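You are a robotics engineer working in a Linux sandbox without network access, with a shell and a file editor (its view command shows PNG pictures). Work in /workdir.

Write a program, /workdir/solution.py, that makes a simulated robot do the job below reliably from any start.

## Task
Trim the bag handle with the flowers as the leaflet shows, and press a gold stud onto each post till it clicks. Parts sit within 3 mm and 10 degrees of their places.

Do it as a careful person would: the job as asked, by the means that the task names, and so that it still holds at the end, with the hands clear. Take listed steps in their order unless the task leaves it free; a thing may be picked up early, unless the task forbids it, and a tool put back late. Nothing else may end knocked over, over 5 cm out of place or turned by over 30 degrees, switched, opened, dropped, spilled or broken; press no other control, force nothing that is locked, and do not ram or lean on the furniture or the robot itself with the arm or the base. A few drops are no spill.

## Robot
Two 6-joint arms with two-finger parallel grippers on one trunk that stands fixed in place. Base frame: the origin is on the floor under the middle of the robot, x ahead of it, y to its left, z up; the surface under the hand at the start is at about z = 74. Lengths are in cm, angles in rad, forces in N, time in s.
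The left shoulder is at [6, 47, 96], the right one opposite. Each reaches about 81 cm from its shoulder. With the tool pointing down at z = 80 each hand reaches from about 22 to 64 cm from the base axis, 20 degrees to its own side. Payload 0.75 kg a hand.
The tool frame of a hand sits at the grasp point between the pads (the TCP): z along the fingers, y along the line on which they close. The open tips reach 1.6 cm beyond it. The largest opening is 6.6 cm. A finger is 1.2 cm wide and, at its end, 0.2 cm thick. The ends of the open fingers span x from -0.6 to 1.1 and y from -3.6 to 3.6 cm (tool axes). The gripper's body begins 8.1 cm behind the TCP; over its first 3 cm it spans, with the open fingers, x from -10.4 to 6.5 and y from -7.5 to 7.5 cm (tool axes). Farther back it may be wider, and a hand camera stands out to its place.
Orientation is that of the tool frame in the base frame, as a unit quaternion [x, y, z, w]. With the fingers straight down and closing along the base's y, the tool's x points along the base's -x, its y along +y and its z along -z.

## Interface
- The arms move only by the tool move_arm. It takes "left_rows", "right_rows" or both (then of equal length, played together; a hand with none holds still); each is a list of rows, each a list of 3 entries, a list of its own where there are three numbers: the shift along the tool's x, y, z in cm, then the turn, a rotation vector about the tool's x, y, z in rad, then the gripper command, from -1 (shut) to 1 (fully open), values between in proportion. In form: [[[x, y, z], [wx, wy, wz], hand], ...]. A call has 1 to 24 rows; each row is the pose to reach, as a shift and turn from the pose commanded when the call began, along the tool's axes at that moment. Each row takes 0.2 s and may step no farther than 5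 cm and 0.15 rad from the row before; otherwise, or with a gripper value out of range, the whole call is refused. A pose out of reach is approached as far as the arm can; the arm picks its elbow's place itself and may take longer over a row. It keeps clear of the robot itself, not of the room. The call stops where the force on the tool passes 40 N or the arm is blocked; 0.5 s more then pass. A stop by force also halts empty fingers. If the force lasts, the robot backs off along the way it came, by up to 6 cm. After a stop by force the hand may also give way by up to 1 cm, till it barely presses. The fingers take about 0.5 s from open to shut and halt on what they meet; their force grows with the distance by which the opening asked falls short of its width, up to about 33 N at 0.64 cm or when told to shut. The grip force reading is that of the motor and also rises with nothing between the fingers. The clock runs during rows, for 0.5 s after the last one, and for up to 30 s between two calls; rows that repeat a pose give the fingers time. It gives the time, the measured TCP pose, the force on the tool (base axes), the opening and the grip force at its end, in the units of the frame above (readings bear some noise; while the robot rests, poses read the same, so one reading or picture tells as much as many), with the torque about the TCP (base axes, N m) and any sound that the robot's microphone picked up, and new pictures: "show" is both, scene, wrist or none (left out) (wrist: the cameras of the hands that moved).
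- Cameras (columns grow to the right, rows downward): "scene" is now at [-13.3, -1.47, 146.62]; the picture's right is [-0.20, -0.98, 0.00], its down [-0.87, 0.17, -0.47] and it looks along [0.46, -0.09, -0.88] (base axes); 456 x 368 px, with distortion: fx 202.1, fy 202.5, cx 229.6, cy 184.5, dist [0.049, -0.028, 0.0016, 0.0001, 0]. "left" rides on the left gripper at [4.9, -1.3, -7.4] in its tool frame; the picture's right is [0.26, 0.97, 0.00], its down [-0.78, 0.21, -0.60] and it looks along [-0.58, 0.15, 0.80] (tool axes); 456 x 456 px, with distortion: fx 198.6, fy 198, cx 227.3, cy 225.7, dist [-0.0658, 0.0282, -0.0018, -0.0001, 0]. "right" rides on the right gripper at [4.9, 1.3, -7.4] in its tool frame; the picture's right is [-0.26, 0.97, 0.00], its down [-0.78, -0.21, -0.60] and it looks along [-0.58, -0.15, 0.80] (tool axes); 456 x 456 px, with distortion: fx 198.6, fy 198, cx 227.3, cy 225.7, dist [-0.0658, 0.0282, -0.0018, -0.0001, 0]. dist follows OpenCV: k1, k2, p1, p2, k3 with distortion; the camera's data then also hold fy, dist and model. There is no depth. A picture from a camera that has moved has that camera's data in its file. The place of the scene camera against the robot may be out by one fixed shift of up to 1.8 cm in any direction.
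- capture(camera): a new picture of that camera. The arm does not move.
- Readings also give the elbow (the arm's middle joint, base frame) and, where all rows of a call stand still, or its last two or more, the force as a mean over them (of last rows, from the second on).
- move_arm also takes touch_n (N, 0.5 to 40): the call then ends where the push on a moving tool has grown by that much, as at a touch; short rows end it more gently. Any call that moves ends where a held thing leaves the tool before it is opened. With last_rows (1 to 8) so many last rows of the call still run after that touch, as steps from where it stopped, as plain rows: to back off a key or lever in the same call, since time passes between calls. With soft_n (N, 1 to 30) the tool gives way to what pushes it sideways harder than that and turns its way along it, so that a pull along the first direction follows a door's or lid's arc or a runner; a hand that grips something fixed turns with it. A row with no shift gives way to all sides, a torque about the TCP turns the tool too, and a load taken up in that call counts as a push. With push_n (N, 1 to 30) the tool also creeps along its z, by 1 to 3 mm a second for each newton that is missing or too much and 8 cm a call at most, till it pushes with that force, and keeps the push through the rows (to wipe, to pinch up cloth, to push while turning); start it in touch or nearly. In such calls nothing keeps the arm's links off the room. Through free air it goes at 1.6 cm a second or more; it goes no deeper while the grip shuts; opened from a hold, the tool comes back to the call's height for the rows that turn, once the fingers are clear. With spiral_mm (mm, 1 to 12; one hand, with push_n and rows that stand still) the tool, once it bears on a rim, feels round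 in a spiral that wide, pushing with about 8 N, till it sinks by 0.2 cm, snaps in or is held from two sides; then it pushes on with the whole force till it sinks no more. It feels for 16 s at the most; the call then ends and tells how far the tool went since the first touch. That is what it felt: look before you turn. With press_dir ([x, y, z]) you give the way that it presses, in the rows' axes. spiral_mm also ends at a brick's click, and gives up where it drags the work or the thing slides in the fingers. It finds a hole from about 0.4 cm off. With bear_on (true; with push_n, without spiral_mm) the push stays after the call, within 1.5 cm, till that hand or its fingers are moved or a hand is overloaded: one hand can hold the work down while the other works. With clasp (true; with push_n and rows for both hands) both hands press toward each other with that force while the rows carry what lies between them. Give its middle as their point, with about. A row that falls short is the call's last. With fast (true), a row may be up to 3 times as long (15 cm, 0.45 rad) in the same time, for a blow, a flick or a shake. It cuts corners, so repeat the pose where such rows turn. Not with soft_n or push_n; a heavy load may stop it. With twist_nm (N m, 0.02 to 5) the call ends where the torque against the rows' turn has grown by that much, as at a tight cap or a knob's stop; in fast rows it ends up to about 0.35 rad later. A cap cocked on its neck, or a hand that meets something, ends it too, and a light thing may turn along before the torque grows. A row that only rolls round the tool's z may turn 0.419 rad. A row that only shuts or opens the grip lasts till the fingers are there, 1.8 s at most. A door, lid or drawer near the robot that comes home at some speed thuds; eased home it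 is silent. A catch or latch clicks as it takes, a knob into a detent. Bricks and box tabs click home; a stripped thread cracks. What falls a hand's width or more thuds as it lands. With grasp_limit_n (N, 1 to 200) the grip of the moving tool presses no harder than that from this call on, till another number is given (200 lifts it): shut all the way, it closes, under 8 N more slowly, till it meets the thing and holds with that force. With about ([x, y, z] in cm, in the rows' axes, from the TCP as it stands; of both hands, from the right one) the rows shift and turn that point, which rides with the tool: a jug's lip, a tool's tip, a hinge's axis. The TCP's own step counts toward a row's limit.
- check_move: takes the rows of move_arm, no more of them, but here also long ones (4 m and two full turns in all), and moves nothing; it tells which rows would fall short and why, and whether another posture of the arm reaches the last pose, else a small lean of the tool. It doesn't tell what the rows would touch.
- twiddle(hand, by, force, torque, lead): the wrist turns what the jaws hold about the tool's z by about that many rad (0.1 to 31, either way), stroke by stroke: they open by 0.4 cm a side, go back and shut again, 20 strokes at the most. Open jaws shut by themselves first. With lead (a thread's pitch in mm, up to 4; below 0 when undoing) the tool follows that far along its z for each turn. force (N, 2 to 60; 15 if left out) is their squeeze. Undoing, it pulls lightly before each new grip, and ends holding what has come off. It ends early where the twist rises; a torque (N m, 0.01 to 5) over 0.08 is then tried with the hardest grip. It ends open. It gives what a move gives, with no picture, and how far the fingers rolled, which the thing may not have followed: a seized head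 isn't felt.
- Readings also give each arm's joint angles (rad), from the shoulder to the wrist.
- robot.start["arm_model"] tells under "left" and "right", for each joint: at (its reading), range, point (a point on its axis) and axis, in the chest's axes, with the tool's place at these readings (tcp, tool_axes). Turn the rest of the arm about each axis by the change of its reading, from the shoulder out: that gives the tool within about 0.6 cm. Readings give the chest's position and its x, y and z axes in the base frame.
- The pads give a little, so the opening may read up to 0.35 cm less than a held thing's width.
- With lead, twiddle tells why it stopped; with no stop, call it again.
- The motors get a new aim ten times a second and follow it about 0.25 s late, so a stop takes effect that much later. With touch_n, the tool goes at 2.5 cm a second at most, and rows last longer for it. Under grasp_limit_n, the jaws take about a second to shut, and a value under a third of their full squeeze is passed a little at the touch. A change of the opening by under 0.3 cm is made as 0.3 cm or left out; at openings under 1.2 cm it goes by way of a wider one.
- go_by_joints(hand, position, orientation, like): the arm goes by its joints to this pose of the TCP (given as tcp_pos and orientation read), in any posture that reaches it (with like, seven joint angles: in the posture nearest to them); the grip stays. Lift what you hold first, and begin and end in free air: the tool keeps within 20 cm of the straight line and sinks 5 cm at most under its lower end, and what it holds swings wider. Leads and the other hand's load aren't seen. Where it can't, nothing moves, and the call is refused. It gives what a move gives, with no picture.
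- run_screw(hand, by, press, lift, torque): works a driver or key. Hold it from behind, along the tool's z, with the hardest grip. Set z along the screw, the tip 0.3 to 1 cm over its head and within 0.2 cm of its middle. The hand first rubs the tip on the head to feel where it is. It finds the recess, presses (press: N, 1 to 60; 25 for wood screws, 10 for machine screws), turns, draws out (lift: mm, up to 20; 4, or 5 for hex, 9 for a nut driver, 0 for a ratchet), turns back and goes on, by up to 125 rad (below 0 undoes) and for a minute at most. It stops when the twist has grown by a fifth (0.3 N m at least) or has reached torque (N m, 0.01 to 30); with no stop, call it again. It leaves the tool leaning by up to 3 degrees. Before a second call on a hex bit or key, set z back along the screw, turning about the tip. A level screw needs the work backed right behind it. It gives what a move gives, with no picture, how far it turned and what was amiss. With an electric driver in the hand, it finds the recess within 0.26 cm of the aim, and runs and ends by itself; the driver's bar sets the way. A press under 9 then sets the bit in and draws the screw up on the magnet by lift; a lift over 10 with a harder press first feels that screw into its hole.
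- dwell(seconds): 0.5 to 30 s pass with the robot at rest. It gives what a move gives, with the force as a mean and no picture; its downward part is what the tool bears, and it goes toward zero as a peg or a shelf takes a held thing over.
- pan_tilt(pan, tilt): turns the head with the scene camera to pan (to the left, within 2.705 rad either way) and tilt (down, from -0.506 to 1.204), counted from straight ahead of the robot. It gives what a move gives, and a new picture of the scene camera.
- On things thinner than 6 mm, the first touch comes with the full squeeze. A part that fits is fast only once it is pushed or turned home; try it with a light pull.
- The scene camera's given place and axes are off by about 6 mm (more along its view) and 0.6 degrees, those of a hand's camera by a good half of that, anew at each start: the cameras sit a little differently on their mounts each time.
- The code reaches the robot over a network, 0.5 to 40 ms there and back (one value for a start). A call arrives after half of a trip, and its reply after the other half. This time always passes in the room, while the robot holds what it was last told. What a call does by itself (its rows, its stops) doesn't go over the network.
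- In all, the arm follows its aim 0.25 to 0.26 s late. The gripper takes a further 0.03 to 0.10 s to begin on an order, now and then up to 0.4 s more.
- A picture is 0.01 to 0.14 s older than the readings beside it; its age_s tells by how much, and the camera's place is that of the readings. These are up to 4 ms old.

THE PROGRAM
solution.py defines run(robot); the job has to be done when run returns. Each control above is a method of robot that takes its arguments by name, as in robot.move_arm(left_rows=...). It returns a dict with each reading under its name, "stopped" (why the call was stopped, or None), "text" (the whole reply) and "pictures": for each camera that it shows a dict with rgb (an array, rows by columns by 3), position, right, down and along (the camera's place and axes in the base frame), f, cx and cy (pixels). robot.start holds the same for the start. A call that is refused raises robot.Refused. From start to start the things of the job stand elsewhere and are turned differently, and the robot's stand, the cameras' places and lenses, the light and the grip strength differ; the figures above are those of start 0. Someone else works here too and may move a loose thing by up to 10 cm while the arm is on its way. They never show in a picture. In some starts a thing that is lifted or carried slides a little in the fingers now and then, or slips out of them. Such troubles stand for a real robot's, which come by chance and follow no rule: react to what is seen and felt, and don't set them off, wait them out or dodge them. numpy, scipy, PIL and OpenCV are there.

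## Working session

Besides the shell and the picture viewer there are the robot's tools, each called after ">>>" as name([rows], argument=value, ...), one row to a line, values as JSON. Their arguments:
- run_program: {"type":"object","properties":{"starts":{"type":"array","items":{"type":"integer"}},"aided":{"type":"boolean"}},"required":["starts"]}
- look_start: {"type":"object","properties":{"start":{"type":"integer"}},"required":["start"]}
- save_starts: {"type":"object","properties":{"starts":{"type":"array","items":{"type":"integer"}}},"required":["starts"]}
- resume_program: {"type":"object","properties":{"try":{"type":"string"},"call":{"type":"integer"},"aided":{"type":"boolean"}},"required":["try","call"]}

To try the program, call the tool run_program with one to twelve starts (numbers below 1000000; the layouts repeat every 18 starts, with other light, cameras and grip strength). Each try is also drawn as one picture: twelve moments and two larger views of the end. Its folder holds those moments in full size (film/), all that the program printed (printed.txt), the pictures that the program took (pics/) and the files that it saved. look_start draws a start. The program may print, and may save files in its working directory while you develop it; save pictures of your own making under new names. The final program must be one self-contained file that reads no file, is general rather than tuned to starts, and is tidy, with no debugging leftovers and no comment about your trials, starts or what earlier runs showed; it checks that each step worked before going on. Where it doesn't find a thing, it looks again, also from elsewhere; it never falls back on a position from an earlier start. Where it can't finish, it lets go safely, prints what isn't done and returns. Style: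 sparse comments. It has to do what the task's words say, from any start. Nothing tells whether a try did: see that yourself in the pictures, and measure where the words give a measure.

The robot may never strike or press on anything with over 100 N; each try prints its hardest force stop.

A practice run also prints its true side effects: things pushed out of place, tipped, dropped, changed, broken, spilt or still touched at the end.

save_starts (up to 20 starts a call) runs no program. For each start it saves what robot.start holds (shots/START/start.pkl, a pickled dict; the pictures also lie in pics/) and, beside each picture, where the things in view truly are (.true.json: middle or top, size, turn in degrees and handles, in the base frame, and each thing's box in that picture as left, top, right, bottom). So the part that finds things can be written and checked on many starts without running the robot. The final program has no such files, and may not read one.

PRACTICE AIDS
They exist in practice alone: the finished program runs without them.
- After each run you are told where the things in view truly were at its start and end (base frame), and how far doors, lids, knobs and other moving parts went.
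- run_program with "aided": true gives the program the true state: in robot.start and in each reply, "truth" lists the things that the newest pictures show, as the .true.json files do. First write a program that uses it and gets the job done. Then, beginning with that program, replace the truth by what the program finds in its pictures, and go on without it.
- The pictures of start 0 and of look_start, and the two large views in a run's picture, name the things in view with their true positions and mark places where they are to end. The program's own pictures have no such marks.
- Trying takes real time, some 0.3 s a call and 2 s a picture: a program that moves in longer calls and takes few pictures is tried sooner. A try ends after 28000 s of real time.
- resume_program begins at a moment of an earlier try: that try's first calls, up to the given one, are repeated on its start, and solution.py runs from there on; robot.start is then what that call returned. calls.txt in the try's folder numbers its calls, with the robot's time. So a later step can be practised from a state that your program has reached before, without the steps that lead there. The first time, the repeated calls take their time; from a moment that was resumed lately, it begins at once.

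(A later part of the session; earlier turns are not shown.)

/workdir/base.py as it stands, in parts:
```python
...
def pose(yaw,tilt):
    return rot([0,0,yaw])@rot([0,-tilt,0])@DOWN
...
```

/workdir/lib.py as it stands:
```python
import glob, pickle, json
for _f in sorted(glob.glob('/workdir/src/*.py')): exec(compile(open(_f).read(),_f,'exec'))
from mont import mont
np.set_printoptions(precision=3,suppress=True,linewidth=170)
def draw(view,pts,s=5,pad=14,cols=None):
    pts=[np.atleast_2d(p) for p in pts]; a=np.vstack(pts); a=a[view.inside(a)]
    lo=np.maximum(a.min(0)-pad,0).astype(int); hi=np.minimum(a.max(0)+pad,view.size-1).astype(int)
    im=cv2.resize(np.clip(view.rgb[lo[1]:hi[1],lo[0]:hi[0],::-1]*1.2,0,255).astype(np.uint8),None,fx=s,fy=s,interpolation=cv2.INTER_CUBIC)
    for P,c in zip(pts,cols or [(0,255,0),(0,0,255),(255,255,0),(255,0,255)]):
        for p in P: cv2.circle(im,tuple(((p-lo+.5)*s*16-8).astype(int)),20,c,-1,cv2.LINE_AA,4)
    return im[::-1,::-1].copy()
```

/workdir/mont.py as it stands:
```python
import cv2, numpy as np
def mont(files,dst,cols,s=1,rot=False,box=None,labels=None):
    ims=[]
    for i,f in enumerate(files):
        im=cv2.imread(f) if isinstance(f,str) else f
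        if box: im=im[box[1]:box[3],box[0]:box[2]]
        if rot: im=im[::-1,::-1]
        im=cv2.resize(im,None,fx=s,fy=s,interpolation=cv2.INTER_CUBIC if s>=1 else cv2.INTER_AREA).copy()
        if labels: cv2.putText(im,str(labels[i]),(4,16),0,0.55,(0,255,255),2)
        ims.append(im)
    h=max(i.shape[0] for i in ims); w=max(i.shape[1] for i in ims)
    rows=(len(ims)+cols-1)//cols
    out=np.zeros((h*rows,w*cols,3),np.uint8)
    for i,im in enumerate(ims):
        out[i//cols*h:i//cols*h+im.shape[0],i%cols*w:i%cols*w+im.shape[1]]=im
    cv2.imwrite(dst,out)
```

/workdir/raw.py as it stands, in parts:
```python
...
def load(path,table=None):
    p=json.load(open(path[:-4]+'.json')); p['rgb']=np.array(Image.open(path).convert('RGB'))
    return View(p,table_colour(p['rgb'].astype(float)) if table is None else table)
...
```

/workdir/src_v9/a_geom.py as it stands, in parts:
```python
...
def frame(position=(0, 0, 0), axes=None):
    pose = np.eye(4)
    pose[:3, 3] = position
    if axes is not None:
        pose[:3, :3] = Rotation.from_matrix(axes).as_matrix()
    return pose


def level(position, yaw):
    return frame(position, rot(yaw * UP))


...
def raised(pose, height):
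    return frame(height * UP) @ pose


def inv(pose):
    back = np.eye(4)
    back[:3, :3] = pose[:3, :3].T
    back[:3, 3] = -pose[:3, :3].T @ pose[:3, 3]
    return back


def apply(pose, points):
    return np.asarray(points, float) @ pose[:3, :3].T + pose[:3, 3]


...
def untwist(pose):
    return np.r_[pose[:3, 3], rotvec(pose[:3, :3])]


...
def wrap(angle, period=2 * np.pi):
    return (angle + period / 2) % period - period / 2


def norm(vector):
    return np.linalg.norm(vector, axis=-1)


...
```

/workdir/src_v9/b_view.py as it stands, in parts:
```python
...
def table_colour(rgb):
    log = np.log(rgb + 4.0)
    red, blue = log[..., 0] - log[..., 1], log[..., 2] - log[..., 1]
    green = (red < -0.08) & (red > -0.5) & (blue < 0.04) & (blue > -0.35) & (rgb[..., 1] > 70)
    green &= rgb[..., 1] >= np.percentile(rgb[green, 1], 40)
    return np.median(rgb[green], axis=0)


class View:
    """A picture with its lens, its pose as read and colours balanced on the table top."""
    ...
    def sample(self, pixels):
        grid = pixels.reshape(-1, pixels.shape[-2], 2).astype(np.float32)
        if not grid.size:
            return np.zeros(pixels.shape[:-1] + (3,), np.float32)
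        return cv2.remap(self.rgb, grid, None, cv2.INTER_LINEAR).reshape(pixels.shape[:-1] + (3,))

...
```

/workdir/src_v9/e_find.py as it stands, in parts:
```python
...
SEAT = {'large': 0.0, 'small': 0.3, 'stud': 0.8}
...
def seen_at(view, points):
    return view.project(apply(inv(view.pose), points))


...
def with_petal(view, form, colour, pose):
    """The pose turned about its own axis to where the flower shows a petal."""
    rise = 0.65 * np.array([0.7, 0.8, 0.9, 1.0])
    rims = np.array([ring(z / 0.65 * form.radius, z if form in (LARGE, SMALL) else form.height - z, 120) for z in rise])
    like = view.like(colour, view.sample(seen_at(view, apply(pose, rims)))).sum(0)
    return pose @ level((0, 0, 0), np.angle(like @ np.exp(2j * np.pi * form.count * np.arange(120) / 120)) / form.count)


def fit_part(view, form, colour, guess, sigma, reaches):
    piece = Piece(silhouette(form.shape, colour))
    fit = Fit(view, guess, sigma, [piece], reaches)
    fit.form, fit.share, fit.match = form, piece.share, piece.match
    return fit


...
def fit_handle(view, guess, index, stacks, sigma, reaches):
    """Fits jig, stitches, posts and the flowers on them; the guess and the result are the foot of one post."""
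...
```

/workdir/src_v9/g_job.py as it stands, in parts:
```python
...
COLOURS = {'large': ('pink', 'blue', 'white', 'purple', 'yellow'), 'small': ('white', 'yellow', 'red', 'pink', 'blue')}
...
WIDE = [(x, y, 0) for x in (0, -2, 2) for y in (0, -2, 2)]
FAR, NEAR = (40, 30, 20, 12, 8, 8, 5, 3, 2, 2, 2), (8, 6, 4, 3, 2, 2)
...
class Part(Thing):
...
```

View /workdir/runs/045_start128/film.png

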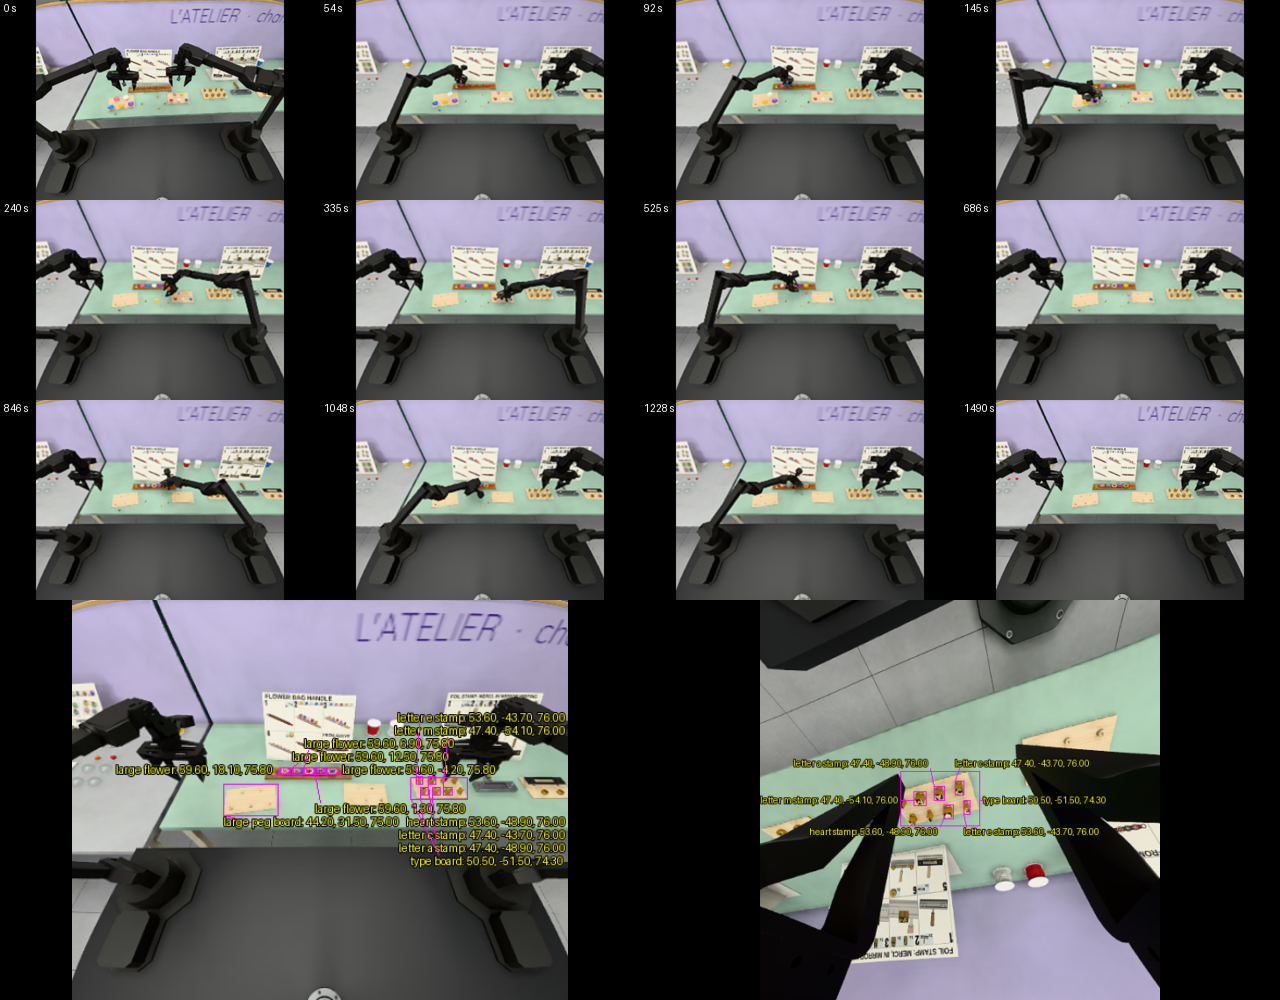

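```bash
cd /workdir && cat > t_final.py <<'E'
from lib import *
from PIL import Image
H={120:(54.4,1.9),121:(49.5,11.9),122:(59.6,2.1),123:(54.6,1.9),124:(49.5,1.9),125:(49.5,7),126:(54.6,2.1),127:(49.5,-3),128:(59.6,6.9),129:(59.4,12.1),130:(59.6,-7.9),131:(49.6,-3.1)}
rows=[]
for s,(hx,hy) in H.items():
    fs=sorted((f for f in glob.glob(f'runs/045_start{s}/pics/*.png') if 'scene' not in f),key=lambda f:int(f.split('/')[-1].split('_')[0]))
    first={c:table_colour(np.array(Image.open(f'runs/045_start{s}/pics/000_{c}.png').convert('RGB')).astype(float)) for c in ('left','right')} if glob.glob(f'runs/045_start{s}/pics/000_left.png') else None
    row=[];info=[]
    for k in range(5):
        P=np.array([hx,hy+(2-k)*5.6,75.35])
        for f in fs[::-1]:
            p=json.load(open(f[:-4]+'.json')); p['rgb']=np.array(Image.open(f).convert('RGB'))
            cam=f.split('_')[-1][:-4]
            v=View(p,first[cam] if first else table_colour(p['rgb'].astype(float)))
            q=seen_at(v,P)
            if abs(q[0]-(228+(-20 if cam=='left' else 20)*0))<55 and 110<q[1]<300 and 9<norm(P-v.pose[:3,3])<20: break
        stacks=[[Part('large',COLOURS['large'][j]),Part('small',COLOURS['small'][j])] for j in range(5)]
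        fit=max((fit_handle(v,level(P,-np.pi/2)@frame(o),k,stacks,[1,1,1,.04,.04,.04],FAR) for o in WIDE),key=lambda f:f.hits)
        post=fit.place
        t=[]
        for part in stacks[k]:
            ft=fit_part(v,part.form,part.colour,with_petal(v,part.form,part.colour,raised(post,SEAT[part.kind])),[.15,.15,.4,.05,.05,.15],NEAR)
            t.append(np.degrees(wrap(untwist(inv(post)@ft.place)[5],2*np.pi/part.form.count)))
        a=np.linspace(-3.1,3.1,136); G=np.stack(np.meshgrid(a,-a,[0.7]),-1)[:,:,0]
        im=np.clip(v.sample(seen_at(v,apply(post,G)))*1.15,0,255).astype(np.uint8)[...,::-1].copy()
        cv2.putText(im,'%d'%s if k==0 else '',(1,11),0,.42,(0,0,0),1)
        row.append(im); info.append('%d/%d(-%d)'%(*np.round(t),len(fs)-1-fs.index(f)))
    print(s,*info); rows.append(np.hstack(row))
cv2.imwrite('v/a.png',np.hstack([np.vstack(rows[:6]),np.zeros((816,12,3),np.uint8),np.vstack(rows[6:])]))
E
python t_final.py
```

```text
120 -2/-2(-0) 0/0(-1) 0/0(-2) 1/3(-2) 0/0(-4)
121 0/0(-0) 0/2(-1) -1/-1(-2) -1/1(-3) 0/1(-4)
122 0/2(-0) -1/-1(-1) 1/-6(-2) -2/0(-3) 2/3(-4)
123 0/1(-0) 0/0(-1) 2/-1(-2) 0/0(-3) 0/-1(-4)
124 -1/3(-0) 1/-1(-1) 0/1(-2) 1/0(-2) -1/-3(-4)
125 -1/0(-0) 0/-1(-1) 0/-1(-2) 1/0(-3) 0/-3(-3)
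126 0/0(-0) 1/2(-1) 1/1(-2) 1/0(-3) 0/1(-4)
127 -4/-4(-0) 0/-1(-1) 1/0(-2) 0/2(-3) -1/1(-4)
128 0/0(-0) 1/1(-1) 0/1(-2) -2/-1(-3) 0/3(-4)
129 0/0(-0) 0/0(-1) 0/-1(-2) 0/2(-3) 0/-1(-5)
130 0/0(-0) -4/0(-0) 0/-2(-2) 0/1(-3) 0/0(-4)
131 0/-2(-0) 2/3(-1) 1/0(-2) 0/0(-3) 0/1(-4)
```

View /workdir/v/a.png

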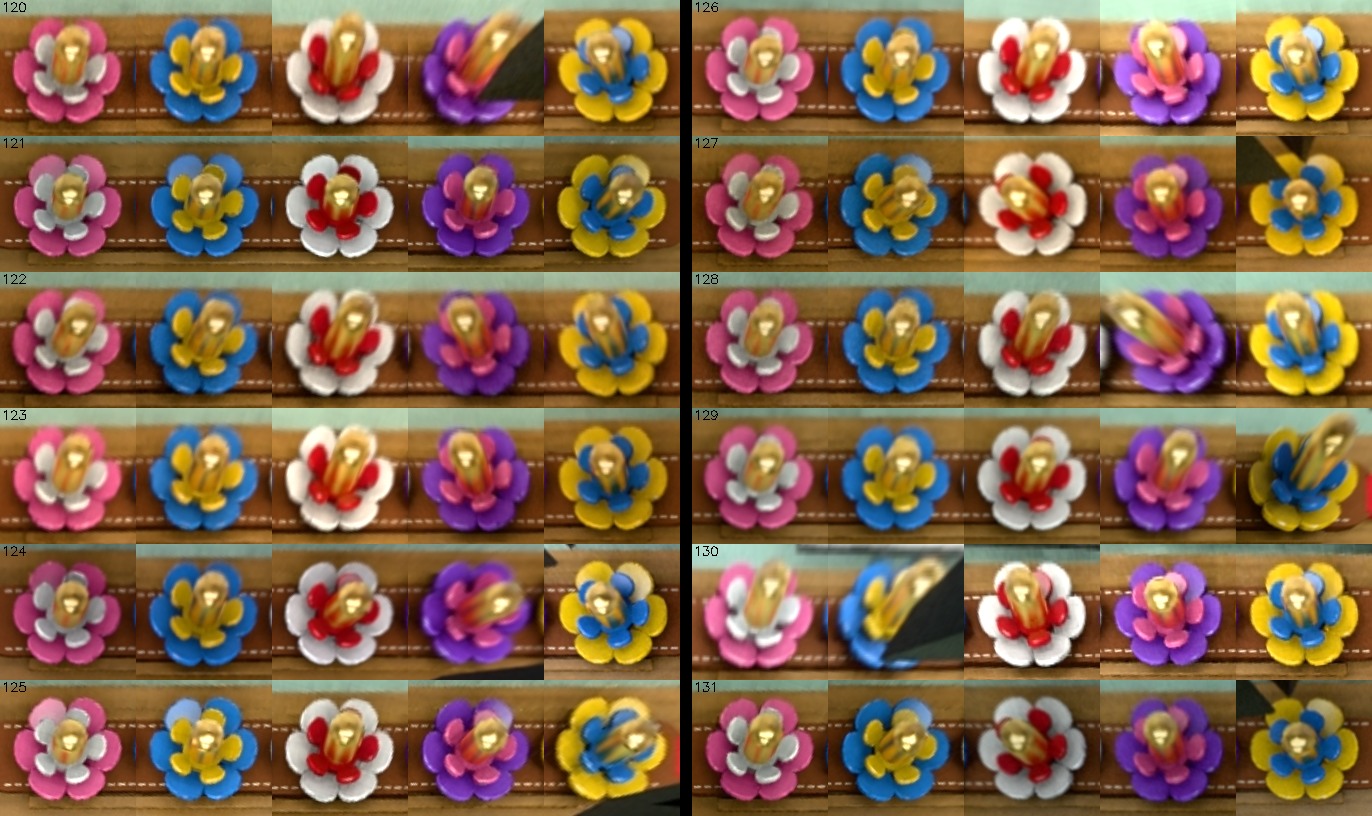

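```bash
cd /workdir && cmp solution.py runs/045_start128/solution.py && echo same; for s in $(seq 120 131); do echo -n "$s: scene pics $(ls runs/045_start$s/pics/*scene.png | xargs -n1 basename | cut -d_ -f1 | tr '\n' ' ') resyncs $(grep -c go_by_joints runs/045_start$s/calls.txt)"; echo " at $(grep go_by_joints runs/045_start$s/calls.txt | tail -n +3 | cut -d' ' -f1 | tr '\n' ' ')"; done; head -3 runs/045_start128/calls.txt; cat runs/045_start128/printed.txt | tail -3
```

```text
same
120: scene pics 000 006  resyncs 3 at 159 
121: scene pics 000 006  resyncs 2 at 
122: scene pics 000 006  resyncs 3 at 466 
123: scene pics 000 006  resyncs 2 at 
124: scene pics 000 006  resyncs 2 at 
125: scene pics 000 006  resyncs 2 at 
126: scene pics 000 006  resyncs 3 at 324 
127: scene pics 000 006  resyncs 2 at 
128: scene pics 000 006  resyncs 5 at 265 395 525 
129: scene pics 000 006  resyncs 2 at 
130: scene pics 000 006  resyncs 2 at 
131: scene pics 000 006  resyncs 2 at 
1 3.0 s move_arm
2 3.8 s go_by_joints
3 7.2 s move_arm
Done: ten flowers sit in their places and five studs have clicked.
```

```bash
cd /workdir && python - <<'E'
import json,glob
f=sorted(glob.glob('runs/045_start120/pics/*.json'))[40]; print(f,list(json.load(open(f))))
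for s in (120,126,128):
    L=[l.split() for l in open(f'runs/045_start{s}/calls.txt')]
    print(s,[(l[0],l[3]) for l in L if l[3] not in ('move_arm',)],len(L),max(int(f.split('/')[-1].split('_')[0]) for f in glob.glob(f'runs/045_start{s}/pics/*.png')))
E
```

```text
runs/045_start120/pics/081_left.json ['position', 'right', 'down', 'along', 'f', 'cx', 'cy', 'fy', 'dist', 'model', 'age_s']
120 [('2', 'go_by_joints'), ('4', 'go_by_joints'), ('5', 'pan_tilt'), ('159', 'go_by_joints')] 394 447
126 [('2', 'go_by_joints'), ('4', 'go_by_joints'), ('5', 'pan_tilt'), ('324', 'go_by_joints')] 389 441
128 [('2', 'go_by_joints'), ('4', 'go_by_joints'), ('5', 'pan_tilt'), ('265', 'go_by_joints'), ('395', 'go_by_joints'), ('525', 'go_by_joints')] 611 672
```

```bash
cd /workdir && for a in "120 176-194" "126 361-379" "128 288-306" "128 428-446" "128 568-586"; do set -- $a; python - $1 $2 <<'E'
import sys,glob,cv2,numpy as np
s=sys.argv[1]; a,b=map(int,sys.argv[2].split('-'))
fs=[f for f in sorted(glob.glob(f'runs/045_start{s}/pics/*.png')) if a<=int(f.split('/')[-1].split('_')[0])<=b][:9]
ims=[]
for f in fs:
    im=cv2.resize(cv2.imread(f)[::-1,::-1][130:430,78:378],(152,152),interpolation=cv2.INTER_AREA); cv2.putText(im,s+' '+f.split('/')[-1][:5],(2,12),0,.42,(0,255,255),1); ims.append(im)
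ims+=[ims[0]*0]*(9-len(ims)); cv2.imwrite(f'v/row_{s}_{a}.png',np.hstack(ims))
E
done; python -c "
import cv2,glob,numpy as np
cv2.imwrite('v/a.png',np.vstack([cv2.imread(f) for f in sorted(glob.glob('v/row_1*.png'))]))"; rm v/row_1*.png
```

```text
(no output)
```

View /workdir/v/a.png

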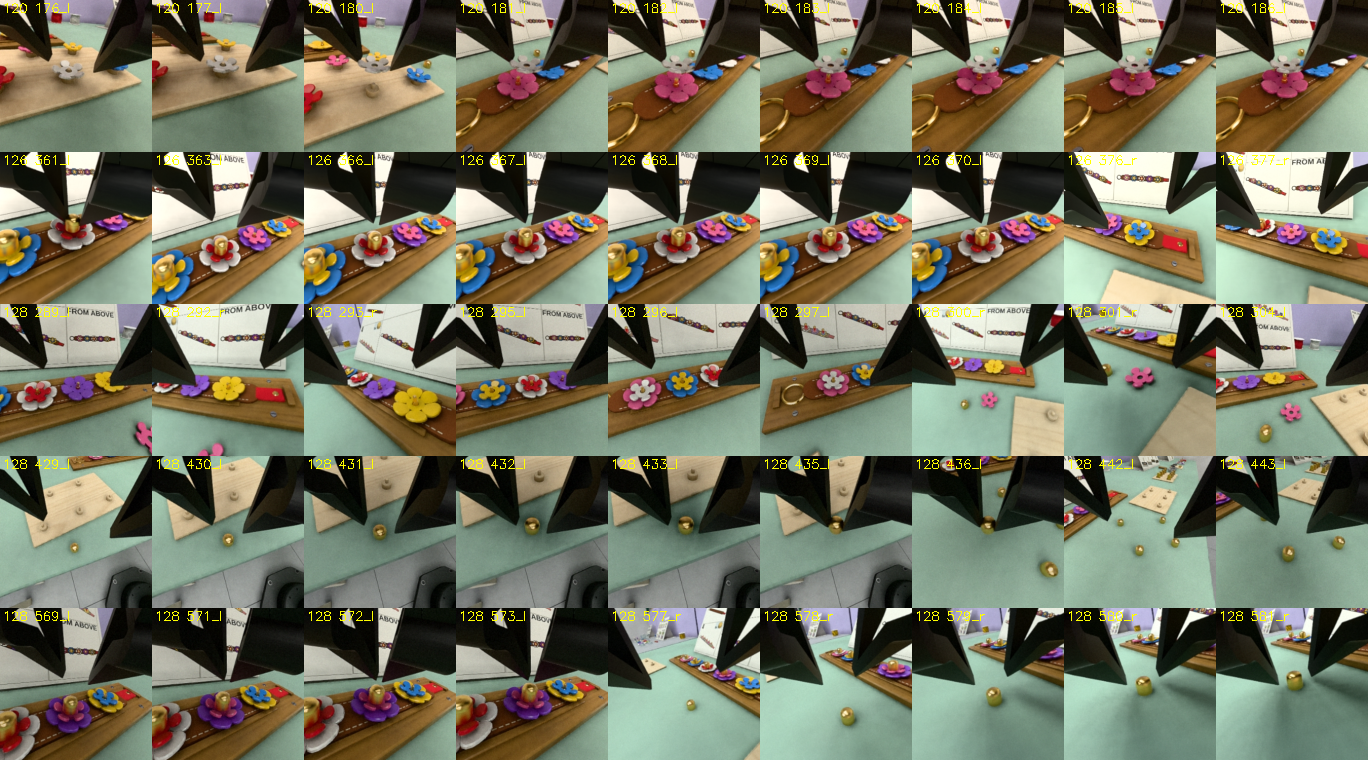

